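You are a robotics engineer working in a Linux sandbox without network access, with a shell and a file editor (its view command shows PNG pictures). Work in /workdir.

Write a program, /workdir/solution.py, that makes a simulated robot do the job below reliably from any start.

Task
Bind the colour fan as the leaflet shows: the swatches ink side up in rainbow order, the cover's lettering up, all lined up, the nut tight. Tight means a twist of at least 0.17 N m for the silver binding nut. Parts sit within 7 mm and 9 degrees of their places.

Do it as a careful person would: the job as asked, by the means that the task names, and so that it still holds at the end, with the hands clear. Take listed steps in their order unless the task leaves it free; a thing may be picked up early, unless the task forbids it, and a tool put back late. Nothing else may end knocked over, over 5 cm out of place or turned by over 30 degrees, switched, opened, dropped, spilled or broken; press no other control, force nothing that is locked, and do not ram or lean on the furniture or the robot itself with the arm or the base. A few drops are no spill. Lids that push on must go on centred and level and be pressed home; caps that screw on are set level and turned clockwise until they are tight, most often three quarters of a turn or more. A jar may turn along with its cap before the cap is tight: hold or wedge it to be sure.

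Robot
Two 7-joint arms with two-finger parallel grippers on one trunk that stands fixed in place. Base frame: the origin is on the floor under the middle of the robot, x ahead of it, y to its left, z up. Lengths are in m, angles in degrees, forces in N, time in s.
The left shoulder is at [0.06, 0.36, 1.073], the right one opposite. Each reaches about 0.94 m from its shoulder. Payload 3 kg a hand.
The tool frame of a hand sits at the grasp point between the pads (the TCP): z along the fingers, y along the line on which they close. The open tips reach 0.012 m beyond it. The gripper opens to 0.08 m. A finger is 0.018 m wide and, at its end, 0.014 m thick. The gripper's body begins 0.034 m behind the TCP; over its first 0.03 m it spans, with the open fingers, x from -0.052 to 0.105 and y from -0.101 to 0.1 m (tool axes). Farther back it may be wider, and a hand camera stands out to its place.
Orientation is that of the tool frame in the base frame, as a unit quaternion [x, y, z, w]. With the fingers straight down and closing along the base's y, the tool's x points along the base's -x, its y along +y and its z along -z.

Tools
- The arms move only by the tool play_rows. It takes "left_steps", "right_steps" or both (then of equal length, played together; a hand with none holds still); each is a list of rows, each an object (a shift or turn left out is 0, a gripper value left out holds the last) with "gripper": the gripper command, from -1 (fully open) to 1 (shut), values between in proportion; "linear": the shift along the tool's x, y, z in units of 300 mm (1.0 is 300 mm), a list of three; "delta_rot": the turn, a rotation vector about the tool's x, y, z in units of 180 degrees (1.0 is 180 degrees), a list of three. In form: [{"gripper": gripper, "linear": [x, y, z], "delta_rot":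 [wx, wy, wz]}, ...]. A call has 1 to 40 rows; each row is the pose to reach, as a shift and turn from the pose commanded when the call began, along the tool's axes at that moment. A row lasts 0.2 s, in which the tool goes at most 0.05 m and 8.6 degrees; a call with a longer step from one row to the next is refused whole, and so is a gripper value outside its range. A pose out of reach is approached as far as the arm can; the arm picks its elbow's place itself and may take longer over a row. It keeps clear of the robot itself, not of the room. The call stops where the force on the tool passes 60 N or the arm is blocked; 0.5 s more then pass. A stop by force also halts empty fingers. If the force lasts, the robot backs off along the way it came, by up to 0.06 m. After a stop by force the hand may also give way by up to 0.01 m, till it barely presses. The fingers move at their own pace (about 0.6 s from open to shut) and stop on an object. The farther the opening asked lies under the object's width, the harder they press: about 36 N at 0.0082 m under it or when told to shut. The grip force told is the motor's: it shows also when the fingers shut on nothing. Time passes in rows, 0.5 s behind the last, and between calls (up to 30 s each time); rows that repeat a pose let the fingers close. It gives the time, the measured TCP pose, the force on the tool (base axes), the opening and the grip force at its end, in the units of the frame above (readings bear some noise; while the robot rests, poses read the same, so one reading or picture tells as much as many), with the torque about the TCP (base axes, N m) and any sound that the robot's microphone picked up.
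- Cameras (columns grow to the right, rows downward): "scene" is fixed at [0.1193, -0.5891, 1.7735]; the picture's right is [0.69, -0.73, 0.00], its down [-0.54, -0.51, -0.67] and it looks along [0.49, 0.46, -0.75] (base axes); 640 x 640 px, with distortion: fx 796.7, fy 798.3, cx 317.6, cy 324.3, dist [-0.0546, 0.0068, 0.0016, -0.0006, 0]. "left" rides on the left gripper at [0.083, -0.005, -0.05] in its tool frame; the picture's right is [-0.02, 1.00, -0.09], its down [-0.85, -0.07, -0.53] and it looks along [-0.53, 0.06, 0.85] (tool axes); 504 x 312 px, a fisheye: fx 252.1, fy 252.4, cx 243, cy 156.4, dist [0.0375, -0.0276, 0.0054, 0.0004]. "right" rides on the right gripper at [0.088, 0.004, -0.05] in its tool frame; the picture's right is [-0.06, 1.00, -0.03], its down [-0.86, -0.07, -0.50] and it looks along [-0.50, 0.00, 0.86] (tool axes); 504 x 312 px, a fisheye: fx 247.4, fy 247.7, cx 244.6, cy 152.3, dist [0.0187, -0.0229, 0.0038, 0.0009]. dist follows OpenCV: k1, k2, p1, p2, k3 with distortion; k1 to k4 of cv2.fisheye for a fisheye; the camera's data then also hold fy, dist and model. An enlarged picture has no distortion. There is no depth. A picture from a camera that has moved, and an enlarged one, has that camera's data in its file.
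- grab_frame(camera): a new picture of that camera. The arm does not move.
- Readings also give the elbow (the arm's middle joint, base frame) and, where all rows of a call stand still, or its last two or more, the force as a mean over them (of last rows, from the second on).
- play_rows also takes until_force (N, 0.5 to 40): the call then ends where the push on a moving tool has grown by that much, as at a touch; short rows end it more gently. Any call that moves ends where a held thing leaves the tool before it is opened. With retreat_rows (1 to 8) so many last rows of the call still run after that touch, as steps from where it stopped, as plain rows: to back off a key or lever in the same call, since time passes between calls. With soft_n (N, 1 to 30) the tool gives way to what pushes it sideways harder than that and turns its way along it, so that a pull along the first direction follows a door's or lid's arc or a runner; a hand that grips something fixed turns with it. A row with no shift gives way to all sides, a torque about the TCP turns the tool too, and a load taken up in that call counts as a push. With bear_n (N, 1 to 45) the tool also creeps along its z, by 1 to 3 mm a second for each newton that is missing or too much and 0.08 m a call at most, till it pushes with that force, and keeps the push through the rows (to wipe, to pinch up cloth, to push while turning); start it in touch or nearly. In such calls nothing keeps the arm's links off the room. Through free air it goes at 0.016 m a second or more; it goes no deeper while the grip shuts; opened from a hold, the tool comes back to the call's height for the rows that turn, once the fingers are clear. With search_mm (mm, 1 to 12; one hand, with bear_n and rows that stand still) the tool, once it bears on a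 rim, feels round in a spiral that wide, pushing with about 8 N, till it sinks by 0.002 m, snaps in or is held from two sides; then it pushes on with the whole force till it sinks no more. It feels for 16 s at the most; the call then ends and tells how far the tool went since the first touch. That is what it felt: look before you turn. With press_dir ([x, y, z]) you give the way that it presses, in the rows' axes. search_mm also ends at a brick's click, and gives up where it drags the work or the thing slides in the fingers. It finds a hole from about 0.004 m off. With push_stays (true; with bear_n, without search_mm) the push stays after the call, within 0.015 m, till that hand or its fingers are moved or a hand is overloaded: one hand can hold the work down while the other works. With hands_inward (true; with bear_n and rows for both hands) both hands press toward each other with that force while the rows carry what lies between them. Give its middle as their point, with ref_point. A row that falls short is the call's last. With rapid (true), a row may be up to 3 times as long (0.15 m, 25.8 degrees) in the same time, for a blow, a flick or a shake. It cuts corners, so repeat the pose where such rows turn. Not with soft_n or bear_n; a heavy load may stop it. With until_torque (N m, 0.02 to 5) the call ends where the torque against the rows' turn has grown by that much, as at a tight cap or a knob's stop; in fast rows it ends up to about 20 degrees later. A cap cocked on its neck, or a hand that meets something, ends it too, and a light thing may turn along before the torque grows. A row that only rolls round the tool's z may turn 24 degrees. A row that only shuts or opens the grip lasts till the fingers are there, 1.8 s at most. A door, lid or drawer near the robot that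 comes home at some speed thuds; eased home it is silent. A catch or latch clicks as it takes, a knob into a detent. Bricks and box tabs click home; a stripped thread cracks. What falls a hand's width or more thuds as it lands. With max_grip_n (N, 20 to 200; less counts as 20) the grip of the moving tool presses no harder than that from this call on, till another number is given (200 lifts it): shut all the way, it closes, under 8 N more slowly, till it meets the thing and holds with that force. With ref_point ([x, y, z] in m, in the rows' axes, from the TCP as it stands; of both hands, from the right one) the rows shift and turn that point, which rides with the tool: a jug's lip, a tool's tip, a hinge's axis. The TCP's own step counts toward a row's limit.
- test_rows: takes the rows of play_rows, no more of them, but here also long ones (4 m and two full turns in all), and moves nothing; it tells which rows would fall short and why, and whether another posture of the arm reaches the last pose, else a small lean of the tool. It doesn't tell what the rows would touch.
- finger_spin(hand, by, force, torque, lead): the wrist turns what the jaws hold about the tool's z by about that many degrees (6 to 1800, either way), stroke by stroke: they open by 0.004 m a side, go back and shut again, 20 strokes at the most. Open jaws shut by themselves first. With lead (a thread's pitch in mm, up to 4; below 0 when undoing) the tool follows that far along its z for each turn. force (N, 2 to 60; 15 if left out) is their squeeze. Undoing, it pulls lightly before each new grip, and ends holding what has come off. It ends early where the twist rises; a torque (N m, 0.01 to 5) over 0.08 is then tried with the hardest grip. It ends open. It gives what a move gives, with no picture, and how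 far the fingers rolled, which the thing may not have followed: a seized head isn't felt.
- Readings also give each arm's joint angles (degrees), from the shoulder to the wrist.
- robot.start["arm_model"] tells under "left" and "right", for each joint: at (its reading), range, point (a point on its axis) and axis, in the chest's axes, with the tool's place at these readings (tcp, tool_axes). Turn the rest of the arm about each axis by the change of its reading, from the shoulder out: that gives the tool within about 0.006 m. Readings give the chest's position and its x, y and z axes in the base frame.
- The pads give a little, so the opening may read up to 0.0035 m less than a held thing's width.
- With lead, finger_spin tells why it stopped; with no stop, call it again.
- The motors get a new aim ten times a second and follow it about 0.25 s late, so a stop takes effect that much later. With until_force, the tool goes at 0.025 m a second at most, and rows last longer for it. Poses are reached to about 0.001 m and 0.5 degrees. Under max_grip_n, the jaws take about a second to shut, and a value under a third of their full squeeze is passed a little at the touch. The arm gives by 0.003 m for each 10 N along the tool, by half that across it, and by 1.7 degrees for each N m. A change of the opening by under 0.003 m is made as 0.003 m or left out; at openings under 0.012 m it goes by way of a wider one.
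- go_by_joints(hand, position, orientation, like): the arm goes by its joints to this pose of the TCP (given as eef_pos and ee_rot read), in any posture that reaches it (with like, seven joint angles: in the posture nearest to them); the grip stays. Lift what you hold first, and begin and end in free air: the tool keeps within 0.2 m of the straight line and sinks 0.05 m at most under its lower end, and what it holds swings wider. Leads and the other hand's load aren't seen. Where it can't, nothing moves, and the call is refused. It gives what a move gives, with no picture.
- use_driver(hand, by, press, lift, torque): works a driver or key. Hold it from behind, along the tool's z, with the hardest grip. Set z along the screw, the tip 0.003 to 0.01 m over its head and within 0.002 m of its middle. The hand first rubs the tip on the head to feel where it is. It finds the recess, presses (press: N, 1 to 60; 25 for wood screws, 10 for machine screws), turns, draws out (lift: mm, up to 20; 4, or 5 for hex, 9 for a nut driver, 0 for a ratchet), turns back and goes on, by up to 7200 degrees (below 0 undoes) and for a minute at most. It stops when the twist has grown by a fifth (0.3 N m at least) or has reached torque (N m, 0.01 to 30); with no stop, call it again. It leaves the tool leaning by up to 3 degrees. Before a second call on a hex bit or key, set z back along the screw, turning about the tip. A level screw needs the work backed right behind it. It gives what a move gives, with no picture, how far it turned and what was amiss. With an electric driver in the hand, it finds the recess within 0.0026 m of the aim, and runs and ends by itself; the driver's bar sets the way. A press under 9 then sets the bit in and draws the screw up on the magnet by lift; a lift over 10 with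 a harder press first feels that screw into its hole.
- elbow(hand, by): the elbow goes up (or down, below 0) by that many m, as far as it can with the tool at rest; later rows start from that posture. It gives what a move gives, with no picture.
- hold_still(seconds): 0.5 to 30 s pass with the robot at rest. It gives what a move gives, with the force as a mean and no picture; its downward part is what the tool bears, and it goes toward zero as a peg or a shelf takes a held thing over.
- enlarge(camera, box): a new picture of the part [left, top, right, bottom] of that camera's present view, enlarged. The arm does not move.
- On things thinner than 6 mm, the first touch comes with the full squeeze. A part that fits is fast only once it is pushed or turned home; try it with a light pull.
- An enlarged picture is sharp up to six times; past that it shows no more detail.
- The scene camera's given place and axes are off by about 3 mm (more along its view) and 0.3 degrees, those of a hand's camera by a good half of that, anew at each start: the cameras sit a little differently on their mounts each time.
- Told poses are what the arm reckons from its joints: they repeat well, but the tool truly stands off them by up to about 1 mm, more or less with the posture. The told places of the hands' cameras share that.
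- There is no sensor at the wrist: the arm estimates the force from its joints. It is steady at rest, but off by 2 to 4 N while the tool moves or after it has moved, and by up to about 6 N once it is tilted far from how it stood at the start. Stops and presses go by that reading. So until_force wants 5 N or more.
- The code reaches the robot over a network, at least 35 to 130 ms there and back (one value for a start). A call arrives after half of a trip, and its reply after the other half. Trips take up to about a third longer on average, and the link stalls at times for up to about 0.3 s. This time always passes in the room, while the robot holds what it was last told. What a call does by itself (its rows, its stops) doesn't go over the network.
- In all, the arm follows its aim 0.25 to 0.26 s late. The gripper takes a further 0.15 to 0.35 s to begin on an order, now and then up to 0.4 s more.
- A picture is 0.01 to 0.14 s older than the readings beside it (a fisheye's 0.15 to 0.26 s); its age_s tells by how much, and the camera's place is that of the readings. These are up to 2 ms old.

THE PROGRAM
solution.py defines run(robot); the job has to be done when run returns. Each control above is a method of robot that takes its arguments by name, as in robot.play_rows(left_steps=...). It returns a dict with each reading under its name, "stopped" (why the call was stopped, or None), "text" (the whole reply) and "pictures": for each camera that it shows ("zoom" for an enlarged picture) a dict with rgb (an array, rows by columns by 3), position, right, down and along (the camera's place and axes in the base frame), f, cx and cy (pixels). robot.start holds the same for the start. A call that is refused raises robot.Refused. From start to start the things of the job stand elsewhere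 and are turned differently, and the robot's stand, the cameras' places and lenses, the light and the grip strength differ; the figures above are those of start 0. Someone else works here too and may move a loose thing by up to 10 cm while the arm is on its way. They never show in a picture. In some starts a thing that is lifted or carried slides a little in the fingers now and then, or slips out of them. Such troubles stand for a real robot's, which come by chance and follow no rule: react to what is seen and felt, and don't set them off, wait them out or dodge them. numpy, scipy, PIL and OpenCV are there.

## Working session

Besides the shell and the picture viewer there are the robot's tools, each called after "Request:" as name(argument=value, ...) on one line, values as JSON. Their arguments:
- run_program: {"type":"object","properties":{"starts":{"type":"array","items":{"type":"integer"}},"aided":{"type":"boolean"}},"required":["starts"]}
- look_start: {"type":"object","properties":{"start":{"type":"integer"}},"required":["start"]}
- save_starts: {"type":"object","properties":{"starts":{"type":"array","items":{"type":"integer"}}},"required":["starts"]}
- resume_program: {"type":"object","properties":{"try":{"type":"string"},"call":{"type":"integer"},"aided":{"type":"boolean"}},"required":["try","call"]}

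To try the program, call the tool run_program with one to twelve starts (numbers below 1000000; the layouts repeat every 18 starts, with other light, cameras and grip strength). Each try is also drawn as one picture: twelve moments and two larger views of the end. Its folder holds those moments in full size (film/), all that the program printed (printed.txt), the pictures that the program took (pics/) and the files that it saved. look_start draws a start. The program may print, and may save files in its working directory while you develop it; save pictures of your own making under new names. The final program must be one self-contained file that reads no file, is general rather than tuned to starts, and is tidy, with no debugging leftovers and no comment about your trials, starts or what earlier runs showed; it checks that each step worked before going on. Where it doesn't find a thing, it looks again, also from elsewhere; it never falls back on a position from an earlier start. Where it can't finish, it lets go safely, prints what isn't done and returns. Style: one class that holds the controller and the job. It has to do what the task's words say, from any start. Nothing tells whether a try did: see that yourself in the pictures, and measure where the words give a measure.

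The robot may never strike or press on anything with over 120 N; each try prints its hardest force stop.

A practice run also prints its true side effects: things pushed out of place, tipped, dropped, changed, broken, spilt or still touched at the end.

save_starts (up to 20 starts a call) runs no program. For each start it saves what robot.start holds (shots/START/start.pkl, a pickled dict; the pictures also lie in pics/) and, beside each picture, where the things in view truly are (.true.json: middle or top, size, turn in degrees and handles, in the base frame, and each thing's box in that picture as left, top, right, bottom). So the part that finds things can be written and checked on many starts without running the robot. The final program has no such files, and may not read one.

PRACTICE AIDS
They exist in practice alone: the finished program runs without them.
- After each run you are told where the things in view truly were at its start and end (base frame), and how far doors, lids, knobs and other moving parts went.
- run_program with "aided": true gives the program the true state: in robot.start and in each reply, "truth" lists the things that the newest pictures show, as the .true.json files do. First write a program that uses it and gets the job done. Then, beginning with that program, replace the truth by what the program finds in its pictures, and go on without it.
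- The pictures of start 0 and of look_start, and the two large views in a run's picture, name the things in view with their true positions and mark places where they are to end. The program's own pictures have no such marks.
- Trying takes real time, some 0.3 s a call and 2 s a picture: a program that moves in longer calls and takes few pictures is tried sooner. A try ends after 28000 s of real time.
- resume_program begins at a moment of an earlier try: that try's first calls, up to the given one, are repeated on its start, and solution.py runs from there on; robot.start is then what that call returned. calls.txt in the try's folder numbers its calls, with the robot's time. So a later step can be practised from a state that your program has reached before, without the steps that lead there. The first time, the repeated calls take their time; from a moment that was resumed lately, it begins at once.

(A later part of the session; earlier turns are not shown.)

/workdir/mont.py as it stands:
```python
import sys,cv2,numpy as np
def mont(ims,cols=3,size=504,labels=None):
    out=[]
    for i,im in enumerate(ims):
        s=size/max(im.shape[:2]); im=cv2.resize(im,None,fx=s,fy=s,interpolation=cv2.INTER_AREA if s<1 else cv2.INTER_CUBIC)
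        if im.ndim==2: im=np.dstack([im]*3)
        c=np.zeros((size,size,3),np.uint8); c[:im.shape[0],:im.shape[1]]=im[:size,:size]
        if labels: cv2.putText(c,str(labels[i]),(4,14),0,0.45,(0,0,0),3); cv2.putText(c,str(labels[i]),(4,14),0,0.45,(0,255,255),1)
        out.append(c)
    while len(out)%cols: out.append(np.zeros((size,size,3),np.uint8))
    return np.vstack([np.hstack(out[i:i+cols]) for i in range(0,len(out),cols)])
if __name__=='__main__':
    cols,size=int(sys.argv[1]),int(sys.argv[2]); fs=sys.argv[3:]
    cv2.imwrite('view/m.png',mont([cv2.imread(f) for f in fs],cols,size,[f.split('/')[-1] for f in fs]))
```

```bash
cd /workdir && ls src && wc -l src/*.py && grep -l CRASH runs/065_start*/log.txt; for r in 170 175; do echo == $r; cat runs/065_start$r/printed.txt | tail -5; grep -E "SKEWED|YAWS|GRIP_SIDES|TROUBLE|CRASH" runs/065_start$r/log.txt | tail -30 | cut -c1-220; done
```

```text
a_head.py
b_vision.py
c_round.py
d_find.py
e_hand.py
f_class.py
g_nut.py
   91 src/a_head.py
  257 src/b_vision.py
   47 src/c_round.py
  206 src/d_find.py
  128 src/e_hand.py
  890 src/f_class.py
  265 src/g_nut.py
 1884 total
runs/065_start170/log.txt
runs/065_start175/log.txt
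== 170
Stopped because there is no room beside the stack. Not done: binding the fan with the nut.
SKEWED 7.199999999999999
SKEWED 9.6
SKEWED 12.0
SKEWED 7.199999999999999
 GRIP_SIDES -24
TROUBLE grip_sides there is no room beside the stack # 453 v 121
 GRIP_SIDES -24
TROUBLE grip_sides there is no room beside the stack # 469 v 129
 GRIP_SIDES -24
TROUBLE grip_sides there is no room beside the stack # 485 v 137
 GRIP_SIDES -24.5
TROUBLE grip_sides there is no room beside the stack # 499 v 144
 GRIP_SIDES -27
TROUBLE grip_sides there is no room beside the stack # 515 v 152
 GRIP_SIDES -27
TROUBLE grip_sides there is no room beside the stack # 531 v 160
 GRIP_SIDES -27
TROUBLE grip_sides there is no room beside the stack # 547 v 168
 GRIP_SIDES -24.5
TROUBLE grip_sides there is no room beside the stack # 563 v 176
CRASH Traceback (most recent call last):
== 175
TROUBLE take the back cover is not where it was # 32 v 8
SKEWED 7.199999999999999
SKEWED 9.6
SKEWED 12.0
TROUBLE take the orange is not where it was # 285 v 75
SKEWED 7.199999999999999
  GRIP_SIDES -18.5 .
TROUBLE grip_sides there is no room beside the stack # 437 v 114
  GRIP_SIDES -19 .
TROUBLE grip_sides there is no room beside the stack # 441 v 116
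  GRIP_SIDES -19 .
TROUBLE grip_sides there is no room beside the stack # 445 v 118
  GRIP_SIDES -18.5 .
TROUBLE grip_sides there is no room beside the stack # 449 v 120
  GRIP_SIDES -18.5 .
TROUBLE grip_sides there is no room beside the stack # 453 v 122
  GRIP_SIDES -18.5 .
TROUBLE grip_sides there is no room beside the stack # 457 v 124
CRASH Traceback (most recent call last):
```

```bash
cd /workdir && cat src/g_nut.py
```

```text
    def pinch(self, hand, pose):
        """Shuts the open fingers on the sides of the stack."""
        self.feel(hand, pose, 0.004)
        if self.tool(hand).p[2] > pose.p[2] + 0.004 or abs(self.jaws(hand, 0.025) - WIDTH * self.scale) > 0.004:
            raise Trouble("the plates could not be lined up")

    def line_up(self, poses, extra=lambda hand, pose: 0, posture=None):
        """Pinches the stack, best at a short lever from the post, and keeps hold of it. Gives the hand."""
        stack = frame([*self.top.p[:2], self.table], np.eye(3), name="stack")
        grips = [frame(pose.p - stack.p, pose.R, width=width, spare=0.001,
                       cost=40 * abs(np.linalg.norm((pose.p - self.post())[:2]) - 0.036) + 150 * (0.07 - width))
                 for pose in poses for width in np.linspace(WIDTH * self.scale + 0.002, 0.07, 7)]
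        grip = self.choose_grip(stack, grips, (0.003,), extra)
        if grip is None:
            self.stack_moved = True
            raise Trouble("there is no room beside the stack")
        hand, pose = grip.hand, absolute(stack, grip)
        self.jaws(hand, grip.opening)
        if posture:
            self.travel(hand, shifted(pose, 0.11 * UP))
            self.set_posture(hand, posture)
        self.travel(hand, shifted(pose, (self.stack_height() + 0.005) * UP))
        self.fanned = self.nut_on
        for height in (0, self.stack_height() - 0.019) if self.nut_on else ():
            self.pinch(hand, shifted(pose, height * UP))
            self.jaws(hand, grip.opening)
        self.pinch(hand, pose)
        self.skew, self.fanned = 0.0, False
        return hand

    def grip_sides(self, swing, extra=lambda hand, pose: 0):
        """Pinches the plates into a line that lies so many degrees off the top one. Gives the hand.

        Without the nut only the fingers' tips touch the stack, as the bumps on a pad may catch a swatch.
        """
        turned = changed(self.top, R=turn("z", swing) @ levelled(self.top).R)
        in_line = shifted(turned, (mouth(self.top) - mouth(turned)) * [1, 1, 0])
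        height = TIP + (0.0025 if self.nut_on else self.stack_height() - 0.006)
        leans = [(FLIP, 0), (DOWN, 0)] + [(DOWN, 14)] * self.nut_on
        hand = self.line_up([self.on_fan(in_line, [along, 0, height + pitch / 10000], axes @ turn("y", -pitch))
                             for along in np.arange(-0.04, 0.021, 0.01) for axes, pitch in leans], extra)
        self.hold(hand, in_line)
        return hand

    # Binding

    def find_dropped_nut(self):
        """Looks at the nut from all sides, since it may have fallen over or onto something."""
        for _ in range(3):
            around, views = self.parts[NUT].p, []
            for aside in (0, 90, 180, 270):
                with suppress(Trouble):
                    views.append(self.look_at(around, aside))
            cells = self.cells_around(around, 0.08)
            nut = views and find_fallen_nut(views, self.area[cells], self.allowed[cells], self.scale)
            if nut and nut.support > 0.18:
                self.parts[NUT] = nut
                nut.p[2] = max(nut.p[2], self.table)
                if np.linalg.norm((nut.p - around)[:2]) < 0.04:
                    return nut
            else:
                self.find(NUT)
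        return self.find(NUT)

    def nut_grip(self, nut, grips, extra=lambda hand, pose: 0):
        grip = self.choose_grip(nut, grips, (0.008, 0.004, 0.002), extra)
        if grip is None:
            raise Trouble("the fingers cannot get at the nut")
        return grip

    def right_nut(self, nut):
        """Stands a fallen nut on its base: from its top by way of the other hand, from its side by tipping it."""
        middle = changed(nut, p=place(nut, NUT_RIM / 2 * UP), R=turn("z", heading(nut.R[:, ::-1])))
        width, upside_down = 2 * NUT_RADIUS * self.scale, nut.R[2, 2] < -0.5
        if upside_down:
            grips = round_grips(0 * UP, width, (0,))
        else:
            grips = [changed(grip, cost=4 - grip.cost, spare=0.007)
                     for grip in round_grips(0 * UP, width, (0, -12, -24)) if abs(heading(grip.R)) < 1]
        grip = self.nut_grip(middle, grips)
        hand = self.reach_for(middle, grip)
        self.grasp(middle, grip)
        if upside_down:
            self.put_down(self.turn_over(hand))
        else:
            spot = shifted(self.choose_spot(middle, [0], self.spot_strain), 0.015 * UP)
            tipped = self.nut_grip(spot, round_grips(0 * UP, width, (40,)),
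                                   lambda either, pose: -pose.R[0, 2] if either == hand else np.inf)
            self.put_down(hand, absolute(absolute(spot, tipped), self.held[hand]))

    def fetch_nut(self):
        """Takes the nut, after standing it up if need be. Gives the hand."""
        for _ in range(5):
            nut = self.find_dropped_nut() if NUT in self.handled else self.find(NUT)
            if nut.R[2, 2] > 0.5:
                grips = [changed(grip, cost=grip.cost + 600 * higher) for higher in (0, 0.004)
                         for grip in round_grips((0.0115 + higher) * UP, 2 * NUT_RADIUS * self.scale)]
                hand = self.take(nut, self.nut_grip(nut, grips))
                self.check_load(hand)
                if can_thread(self.held[hand]):
                    return hand
                self.put_down(hand)
            else:
                self.right_nut(nut)
        raise Trouble("no good hold on the nut was found")

    def touch_cover(self, hand):
        """Sets the nut in hand on the front cover for a moment, which tells how deep it sits in the fingers."""
        above = self.aim[hand]
        if self.feel(hand, shifted(above, -0.032 * UP), 0.002):
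            self.stack_moved = True
            raise Trouble("the front cover was not felt")
        view, load = self.check_load(hand), self.held[hand]
        load.p = relative(view.tool, at_level(view, absolute(view.tool, load), self.top.p[2])).p
        self.move(hand, above, 0.008)

    def seat(self, hand):
        """Presses the nut in hand onto the post, feeling for the thread if it stays on the post's top again."""
        for attempt in range(5):
            post = self.locate_post(hand)
            post[2] = self.top.p[2] + (POST_TOP - FAN_HEIGHT) * self.scale
            self.touch_cover(hand)
            self.aim_at_post(hand, post)
            self.feel(hand, shifted(self.aim[hand], -0.012 * UP), 0.001)
            for search in ({}, {"search_mm": 3})[:attempt + 1]:
                self.move(hand, self.aim[hand], settle=3, bear_n=8, **search)
                sunk = post[2] - absolute(self.tool(hand), self.held[hand]).p[2]
                if sunk > 0.008:
                    break
                if sunk > 0.0016:
                    return
            if self.fan_comes_along(hand):
                self.feel(hand, shifted(self.aim[hand], -0.02 * UP), 0.002)
                return
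        raise Trouble("the nut did not go onto the post")

    def fan_comes_along(self, hand):
        """Lifts the nut a little and looks whether the fan hangs on it."""
        self.move(hand, shifted(self.aim[hand], 0.014 * UP), 0.004, until_force=20)
        view = self.check_load(hand)
        covers = [fit_plate([view], shifted(self.top, lift * UP)) for lift in (0.0, 0.012)]
        return mouth(max(covers, key=lambda cover: cover.closeness))[2] > mouth(self.top)[2] + 0.006

    def nut_is_on(self):
        """Finds the stack and looks whether the nut is on its post."""
        hole = place(self.find(self.top.name), [HOLE_X * self.scale, 0, 0])
        outline = round_outline(NUT_SHAPE * self.scale)
        nut = fit_shape([self.last_view], hole + 0.005 * UP, outline, (0.0016, 0.0016, 0.0072))
        dome = overhead([self.last_view], "pale", nut.p + (NUT_RIM * UP + 0.006 * ring(12)) * self.scale).mean()
        self.nut_on = bool(nut.support > 0.2 and dome > 0.2)
        return self.nut_on

    def roll(self, hand, degrees, step=23.5, regrip=False, **options):
        """Turns a hand about its own axis, clockwise as seen from above. Tells whether a twist stopped it."""
        count = max(1, int(np.ceil(abs(degrees) / step)))
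        rows = [{"delta_rot": [0, 0, float(degrees) * k / count / 180]} for k in range(1, count + 1)]
        if regrip:
            opened, shut = gripper_command(2 * NUT_RADIUS * self.scale + 0.009), gripper_command(0.012)
            rows = [opened, *rows, rows[-1], {**rows[-1], **shut}]
        stopped = self.call("play_rows", **{f"{hand}_steps": rows}, **options)["stopped"]
        self.aim[hand] = self.tool(hand)
        if stopped and "torque" not in stopped and "left the tool" not in stopped:
            raise Trouble(f"the {hand} hand was held up")
        return bool(stopped)

    def twists(self, hand, middle):
        """Turns a hand through a stroke in small steps, unless it is drawn aside. Gives the twist after each step."""
        for _ in range(12):
            self.roll(hand, HALF_STROKE / 6, 3)
            yield self.reading[f"{hand}_moment"][2]
            if np.linalg.norm(self.tool(hand).p - middle.p) > 0.0035:
                return

    def screw(self, hand, middle):
        """Runs the nut down in quick strokes, then tightens it in slow ones until many readings show enough twist."""
        self.roll(hand, -HALF_STROKE)
        idle, felt, slowly, tight = np.mean(list(self.twists(hand, middle))), [], False, False
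        for _ in range(55):
            back = wrap(heading(self.tool(hand).R) - heading(middle.R)) - HALF_STROKE
            self.roll(hand, back, regrip=True, max_grip_n=NUT_GRIP if slowly else 200)
            if abs(self.opening(hand) - 2 * NUT_RADIUS * self.scale) > 0.004:
                raise Trouble("the fingers missed the nut")
            if slowly:
                for twist in self.twists(hand, middle):
                    felt.append(twist - idle)
                    tight = feels_tight(felt)
                    if tight:
                        break
                slowly = max(np.mean(felt[-3:]), np.mean(felt[-12:])) > TWIST_ERROR
            else:
                slowly = self.roll(hand, 2 * HALF_STROKE, 18, until_torque=SNUG_TWIST)
                slowly |= self.reading[f"{hand}_moment"][2] - idle > TIGHT_TWIST + TWIST_ERROR
            self.strokes += 1
            slowly |= self.strokes > QUICK_STROKES
            if tight or np.linalg.norm(self.tool(hand).p - middle.p) > 0.002:
                self.jaws(hand, 2 * NUT_RADIUS * self.scale + 0.012)
                self.move(hand, middle)
            if tight:
                return
        raise Trouble("the nut does not get tight")

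    def sight_cover(self, hand, middle):
        """Looks at the front cover from over the nut."""
        self.move(hand, shifted(middle, 0.045 * UP), settle=1)
        return self.settle([self.look(hand)], self.top)

    def nut_gap(self, hand, middle):
        """Feels with shut fingers how far over the front cover the nut sits."""
        self.jaws(hand, 0.0)
        self.move(hand, shifted(middle, 0.028 * UP), 0.01)
        self.feel(hand, shifted(middle, 0.008 * UP), 0.002)
        return self.tool(hand).p[2] - TIP - self.table - (FAN_HEIGHT + NUT_TOP) * self.scale

    def tighten(self):
        """One hand lines the fan up and holds it while the other turns the nut."""
        holder, hold = self.tail_grip(self.top)
        hand = OTHER[holder]
        self.line_up([hold], lambda either, pose: 0 if either == holder else np.inf, HOLD_JOINTS)
        middle = self.on_fan(self.top, [HOLE_X * self.scale, 0, FAN_HEIGHT * self.scale + TIP + 0.004], FLIP)
        self.jaws(hand, 2 * NUT_RADIUS * self.scale + 0.018)
        cover = self.sight_cover(hand, middle)
        if cover.support > 0.4:
            middle.p[:2] = place(cover, [HOLE_X * self.scale, 0, 0])[:2]
        self.move(hand, shifted(middle, 0.03 * UP), 0.01)
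        if not self.feel(hand, middle, 0.004):
            raise Trouble("the fingers did not get beside the nut")
        self.screw(hand, middle)
        cover = self.sight_cover(hand, middle)
        if cover.support > 0.4 and abs(cover.R[:, 0] @ self.tool(holder).R[:, 1]) > np.sin(np.radians(4)):
            raise Trouble("the front cover turned along with the nut")
        if not -0.005 < self.nut_gap(hand, middle) < 0.0025:
            raise Trouble("the nut does not sit on the front cover")
        self.park(hand)
        if self.from_edge(self.top.p) < 0.036:
            self.slide_inward(holder)
        self.let_go()

    def slide_inward(self, hand):
        """Slides the fan that a hand grips away from the table's edge, where there is room."""
        def cost(way):
            cramp = sum(self.cramp(room, shifted(self.top, part * way)) for part in (0.25, 0.5, 0.75, 1))
            inward = min(0.05, self.from_edge(self.top.p + way))
            return cramp - 400 * inward + strain(hand, shifted(self.aim[hand], way))

        room = self.room(self.top.name)
        ways = np.concatenate([length * ring(24) for length in (0, 0.02, 0.05, 0.08)])
        self.move(hand, shifted(self.aim[hand], min(ways, key=cost)), 0.004, until_force=15)

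    def bind(self):
        """Puts the nut on the post and tightens it on the lined-up plates."""
        if not self.nut_is_on():
            self.prepare_stack()
            hand = self.fetch_nut()
            self.seat(hand)
            self.release(hand)
            if not self.nut_is_on():
                raise Trouble("the nut did not stay on the post")
        for _ in range(3):
            self.place_stack()
            spread = fan_spread(self.last_view, self.top, self.stacked)
            if not self.fanned and np.ptp(spread) < MAX_SPREAD:
                break
            self.release(self.grip_sides(np.mean(spread)))
        self.tighten()
```

```bash
cd /workdir && sed -n 1,330p src/f_class.py
```

```text
class Trouble(Exception):
    """A step did not work out."""


class FanBinder:
    """Controls the two arms and does the job."""

    def __init__(self, robot):
        self.robot = robot
        self.reading = robot.start
        self.aim = {hand: self.tool(hand) for hand in HANDS}
        self.mount = {}
        self.last_view = None
        self.camera_error = {hand: np.zeros(3) for hand in HANDS}
        self.table_tints = {hand: [] for hand in HANDS}
        self.table = float(np.mean(WORK_HEIGHTS))
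        self.area = lattice(np.arange(*WORK_DEPTHS, CELL), np.arange(*WORK_WIDTHS, CELL), [self.table])[:, :, 0]
        self.allowed = np.ones(self.area.shape[:2], bool)
        self.bare = (np.abs(self.area[..., 0] - 0.74) < 0.1) & (np.abs(self.area[..., 1]) < 0.55)
        self.leaflet = np.zeros((0, 3))
        self.racks = np.zeros(self.area.shape[:2], bool)
        self.scale = 1.0
        self.widths = []
        self.parts = {}
        self.handled = set()
        self.stacked = [BACK]
        self.stack_moved = False
        self.skew = 0.0
        self.fanned = False
        self.nut_on = False
        self.strokes = 0
        self.held = dict.fromkeys(HANDS)
        self.room_to_open = dict.fromkeys(HANDS, 0.08)
        self.failed_grips = []
        self.cleared = []

    # Moving

    def call(self, control, **arguments):
        try:
            reply = getattr(self.robot, control)(**arguments)
        except self.robot.Refused as refusal:
            raise Trouble(f"the robot refused a step ({refusal})") from refusal
        if "left_eef_pos" in reply:
            self.reading = reply
        return reply

    def tool(self, hand):
        return frame(self.reading[f"{hand}_eef_pos"], Rotation.from_quat(self.reading[f"{hand}_ee_rot"]).as_matrix())

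    def opening(self, hand):
        return self.reading[f"{hand}_width"]

    def move(self, hand, goal, step=0.04, settle=0, **options):
        """Moves a hand on a straight line, turning within its wrist's range. Tells whether it got there."""
        start = self.aim[hand]
        (lean_a, roll_a, _), (lean_b, roll_b, _) = lean_and_roll(hand, start), lean_and_roll(hand, goal)
        swing = np.hypot(roll_b - roll_a, np.degrees(np.linalg.norm(lean_b - lean_a)))
        length = np.linalg.norm(goal.p - start.p)
        count = int(np.clip(np.ceil(max(length / step, swing / 8.1)), 1, 40))
        rows = []
        for part in ([k / count for k in range(1, count + 1)] + [1.0] * settle)[:40]:
            axes = (Rotation.from_rotvec(lean_a + part * (lean_b - lean_a)).as_matrix()
                    @ turn("z", roll_a + part * (roll_b - roll_a)) @ DOWN)
            rows.append({"linear": ((goal.p - start.p) @ start.R * part / 0.3).tolist(),
                         "delta_rot": (Rotation.from_matrix(start.R.T @ axes).as_rotvec() / np.pi).tolist()})
        stopped = self.call("play_rows", **{f"{hand}_steps": rows}, **options)["stopped"]
        tool = self.tool(hand)
        miss = np.linalg.norm(tool.p - goal.p)
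        arrived = not stopped and miss < 0.008 + 0.02 * length and angle_between(tool.R, goal.R) < 3
        # Rows count from the commanded pose, which is not told, so it is tracked and drawn toward the measured one.
        pull = 0.2 if arrived and miss < 0.003 else 1.0
        drift = Rotation.from_rotvec(pull * Rotation.from_matrix(goal.R.T @ tool.R).as_rotvec())
        self.aim[hand] = frame(goal.p + pull * (tool.p - goal.p), goal.R @ drift.as_matrix())
        load = self.held[hand]
        if load and ("left the tool" in (stopped or "") or self.opening(hand) < load.width - 0.005):
            self.held[hand] = None
            self.parts[load.name] = absolute(shifted(tool, (self.table + 0.012 - tool.p[2]) * UP), load)
            raise Trouble(f"the {load.name} slipped out of the fingers")
        if not arrived and not options:
            raise Trouble(f"the {hand} arm was held up")
        return arrived

    def feel(self, hand, goal, step):
        """Moves slowly and stops at a touch, which counts if it is felt twice. Tells whether the way was free."""
        for attempt in range(5):
            before = self.tool(hand).p
            if self.move(hand, goal, step, until_force=5):
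                return True
            gone, to_go = np.linalg.norm(self.tool(hand).p - [before, goal.p], axis=1)
            if to_go < 0.003 or (attempt and gone < 0.001):
                break
        return False

    def rise(self, hand, height=TRAVEL_HEIGHT):
        missing = self.table + height - self.aim[hand].p[2]
        if missing > 0.002:
            self.move(hand, shifted(self.aim[hand], missing * UP), 0.02)

    def park(self, hand):
        """Takes a hand to its rest, and sets the arm's posture right, since that wanders over many moves."""
        rest = frame([0.42, 0.55 * SIDE[hand], self.table + 0.22], DOWN)
        if np.linalg.norm(self.aim[hand].p - rest.p) > 0.05:
            self.rise(hand)
            self.move(hand, rest)
        if self.posture_error(hand) > 20 and not self.held[hand]:
            self.set_posture(hand, REST_JOINTS)

    def set_posture(self, hand, joints):
        """Brings an arm as near to some joint angles as its hand's pose allows, if the robot finds a way."""
        pose = self.aim[hand]
        with suppress(Trouble):
            self.call("go_by_joints", hand=hand, position=pose.p.tolist(), like=joints,
                      orientation=Rotation.from_matrix(pose.R).as_quat().tolist())
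            self.aim[hand] = self.tool(hand)

    def posture_error(self, hand):
        """How far the upper arm is rolled from where the elbow points straight up."""
        return abs(self.reading[f"{hand}_joint angles"][2])

    def travel(self, hand, goal):
        """Goes to a pose over the top of the things on the table, with the other hand out of the way."""
        self.park(OTHER[hand])
        self.rise(hand)
        missing = self.table + TRAVEL_HEIGHT - goal.p[2]
        if missing > 0:
            self.move(hand, shifted(goal, missing * UP))
        self.move(hand, goal, 0.015 if missing > 0 else 0.04, settle=2)

    def jaws(self, hand, opening):
        self.call("play_rows", **{f"{hand}_steps": [gripper_command(opening)]})
        if self.opening(hand) < opening + 0.003:
            self.room_to_open[hand] = opening
        return self.opening(hand)

    def holding_at(self, hand, pose):
        """The tool pose that brings what a hand holds to a pose."""
        axes = pose.R @ self.held[hand].R.T
        return frame(pose.p - axes @ self.held[hand].p, axes)

    # Seeing

    def look(self, hand):
        picture = self.call("enlarge", camera=hand, box=[94, 0, 394, 300])["pictures"]["zoom"]
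        axes = Rotation.from_matrix(np.stack([picture[key] for key in ("right", "down", "along")], 1)).as_matrix()
        camera = frame(picture["position"], axes)
        tool = absolute(camera, self.mount.setdefault(hand, relative(camera, self.tool(hand))))
        camera = shifted(camera, -tool.R @ self.camera_error[hand])
        bare = self.area[::3, ::3][self.bare[::3, ::3]]
        self.last_view = make_view(picture, camera, tool, self.opening(hand), bare, self.table_tints[hand])
        self.table_tints[hand].append(self.last_view.table)
        return self.last_view

    def sweep(self, hand, x=0.58, ys=(0.08, 0.25, 0.42)):
        """Views of a hand's half of the table."""
        self.jaws(hand, 0.06)
        views = []
        for y in ys:
            self.travel(hand, frame([x, y * SIDE[hand], self.table + 0.255], DOWN))
            views.append(self.look(hand))
        return views

    def calibrate(self, hand, views):
        """Corrects a camera's told place by where it sees its own hand's pads."""
        errors = []
        for view in views:
            pads = fit_shape([unmasked(view)], view.tool.p, pad_outline, [0.0064] * 3, dark=True)
            errors.append(relative(view.tool, pads).p)
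        self.camera_error[hand] += np.median(errors, axis=0)
        for view in views:
            view.p -= view.tool.R @ np.median(errors, axis=0)

    def survey(self):
        """Measures the table, the parts' size and the leaflet's place, and finds the parts."""
        views = []
        for hand in HANDS:
            self.rise(hand, 0.22)
        for hand in HANDS:
            own = self.sweep(hand)
            self.calibrate(hand, own)
            views += own
        self.area[..., 2] = swatch_level(views, self.area) - 0.004
        plates = [find_plate(views, name, self.area, self.allowed, 1.0) for name in SWATCHES]
        plates = [fit_plate(showing(views, face(plate)), plate, (0.004, 0.003, 0.002, 0.002, 0.001), "any size")
                  for plate in plates if plate and len(showing(views, face(plate))) > 1]
        if len(plates) < 3:
            raise Trouble("the swatches were not found")
        self.scale = float(np.median([plate.scale for plate in plates])) + OUTLINE_SHRINK
        top = np.percentile([plate.p[2] for plate in plates], 70)
        self.table = self.area[..., 2] = float(top - RACK_TOP - THICKNESS[ORDER[0]])
        leaflet = find_leaflet(views, self.area)
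        if leaflet:
            x, y, _ = np.moveaxis((self.area - leaflet.p) @ leaflet.R, -1, 0)
            self.allowed = (x < -0.003) | (np.abs(y) > 0.26 + x)
            sheet = lattice([-0.006], np.arange(-0.26, 0.26, 0.012), np.arange(0, 0.14, 0.012)).reshape(-1, 3)
            self.leaflet = place(leaflet, sheet + np.outer(sheet[:, 2], [LEAFLET_LEAN, 0, 0]))
        self.map_table(views)
        self.touch_table()
        self.map_table(views)

    def map_table(self, views):
        """Notes where the parts lie and where the table is bare. The table's front face has the colour of its top."""
        self.note(views)
        self.bare = overhead(views, "table", self.area) > 0.3
        if BACK in self.parts:
            self.bare |= (beyond(self.parts[BACK], self.area) < 0.014) & ~self.racks
        underside = overhead(views, "table", self.area - TABLE_THICKNESS * UP) > 0.3
        self.bare &= np.maximum.accumulate(underside, axis=0) & self.allowed

    def touch_table(self):
        """Feels the table's height with shut fingers, at a bare spot."""
        worth = self.room(None) - 0.03 * np.linalg.norm(self.area[..., :2] - [0.6, -0.2], axis=-1)
        spot = self.area[np.unravel_index(worth.argmax(), worth.shape)]
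        hand = "left" if spot[1] > 0 else "right"
        self.jaws(hand, 0.0)
        self.travel(hand, frame(spot + (TIP + 0.015) * UP, DOWN))
        if self.feel(hand, shifted(self.aim[hand], -0.03 * UP), 0.002):
            raise Trouble("the table was not felt")
        self.table = self.area[..., 2] = float(self.tool(hand).p[2] - TIP)
        self.rise(hand)
        self.jaws(hand, 0.06)

    def loose(self):
        """Names of the parts that lie in the open: the top of the stack and what is still to go on it."""
        gone = self.stacked[:-1] + [load.name for load in self.held.values() if load] + [NUT] * self.nut_on
        return [name for name in (BACK, *ORDER, NUT) if name not in gone]

    def laid_flat(self, views, plate, height):
        """Fits a level plate with its top at a height over the table. Its misfit tells if its size looks wrong."""
        flat = fit_plate(views, levelled(at_level(views[0], plate, self.table + height)), freedom="at its height")
        flat.misfit, flat.scale = abs(flat.scale / self.scale - 1), self.scale
        return flat

    def settle(self, views, plate):
        """Corrects a plate's pose by what it must be resting on."""
        if plate.name in self.stacked:
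            return self.laid_flat(views, plate, self.stack_height())
        thickness, bases = THICKNESS[plate.name] * self.scale, [0.0, RACK_TOP]
        if self.stacked[-1] in self.parts and beyond(self.top, plate.p) < 0:
            bases.append(self.stack_height())
        flat = min((self.laid_flat(views, plate, base + thickness) for base in bases), key=lambda flat: flat.misfit)
        if flat.misfit < 0.035 and flat.support > plate.support - 0.05:
            return flat
        sunk = self.table + thickness - face(plate)[:, 2].min()
        return at_level(views[0], plate, plate.p[2] + sunk) if sunk > -0.003 else plate

    def cells_around(self, point, reach):
        middle = np.clip(np.round((point - self.area[0, 0])[:2] / CELL).astype(int), 0, self.allowed.shape)
        return tuple(slice(max(0, index - round(reach / CELL)), index + round(reach / CELL)) for index in middle)

    def note(self, views, wanted=None):
        """Notes the parts and racks that views show, on the whole table or around a wanted part. Gives their names."""
        around = self.parts[wanted].p if wanted else None
        cells = self.cells_around(around, 0.18) if wanted else np.s_[:, :]
        area, allowed, racks = self.area[cells], self.allowed[cells], self.racks[cells]
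        rails = area + RACK_TOP * UP
        wood = (overhead(views, "wood", rails) > 0.6) & allowed
        found = []
        for name in self.loose():
            by_the_way = wanted and name != wanted and name in self.parts
            if name == NUT:
                elsewhere = by_the_way and np.linalg.norm(self.parts[NUT].p - around) > 0.06
                part = None if elsewhere else find_nut(views, area, allowed, self.scale)
            else:
                level = self.stack_height() if name in self.stacked else 0.011
                part = find_plate(views, name, area + level * UP, allowed, self.scale)
                if part is None and name in self.handled and name not in self.stacked:
                    part = find_plate(views, name, area + level * UP, allowed, self.scale, face_down=True)
                whole = showing(views, face(part), 0.97 if by_the_way else 0.8) if part else []
                part = self.settle(whole, part) if whole else None
                if part:
                    wood &= beyond(part, rails) > 0.004
                    if by_the_way and not outdates(whole, part, self.parts[name]):
                        continue
            if part:
                if name == self.stacked[-1] != BACK and part.R[:, 0] @ self.top.R[:, 0] < 0:
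                    part.R = part.R @ turn("z", 180)
                self.parts[name] = part
                found.append(name)
        if wanted and self.stacked[-1] in self.parts:
            wood &= racks | (np.linalg.norm(rails - self.post(), axis=-1) > LENGTH * self.scale)
        visible = sum(seen(view, view.clear, rails) for view in views) > 0.99
        racks[visible] = wood[visible]
        return found

    def viewpoint(self, point, aside=0):
        """A free hand, and a pose from which its camera has a good view of a point of the table."""
        target = np.array([*point[:2], np.clip(point[2], self.table + 0.01, self.table + 0.035)])
        hands = sorted((hand for hand in HANDS if not self.held[hand]),
                       key=lambda hand: np.linalg.norm(point - SHOULDER[hand]))
        for pitch, distance in ((0, 0.095), (10, 0.095), (20, 0.1), (30, 0.11), (30, 0.2), (30, 0.3)):
            for hand in hands:
                axes = turn("z", azimuth(hand, point)) @ turn("y", -pitch) @ turn("z", aside) @ DOWN
                pose = frame(target - distance * axes[:, 2], axes)
                if strain(hand, pose) < 0.8 and free_advance(pose, 0.08, self.leaflet, self.table, 0.01) > 0.01:
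                    return hand, pose
        raise Trouble("a part lies out of reach")

    def look_at(self, point, aside):
        hand, pose = self.viewpoint(point, aside)
        if self.posture_error(hand) > 45:
            self.park(hand)
        self.travel(hand, pose)
        return self.look(hand)

    def find(self, name):
        """Looks at a part from close by, from several sides if in doubt; searches the table if it has gone."""
        sure, likely, sightings = (0.25, 0.15, 2) if name == NUT else (0.8, 0.6, 1)
        for search in (None, (0.58, (0.08, 0.25, 0.42)), (0.5, (0.0, 0.17, 0.34, 0.55))):
            if search:
                self.note([view for hand in HANDS if not self.held[hand] for view in self.sweep(hand, *search)])
            doubtful = []
            for aside in (0, 40, -80, 90) if name in self.parts else ():
                expected = self.parts[name].p
                found = name in self.note([self.look_at(expected, aside)], name)
                part = self.parts[name]
                if found and np.linalg.norm((part.p - expected)[:2]) < 0.04:
                    if part.support > sure:
                        return part
                    if part.support > likely:
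                        doubtful.append(part)
            if len(doubtful) >= sightings:
                self.parts[name] = max(doubtful, key=lambda part: part.support)
                return self.parts[name]
        raise Trouble(f"the {name} was not found")

    @property
    def top(self):
```

```bash
cd /workdir && python3 mont.py 2 600 runs/065_start175/v113.jpg runs/065_start175/v114.jpg runs/065_start170/v120.jpg runs/065_start170/v121.jpg
```

```text
(no output)
```

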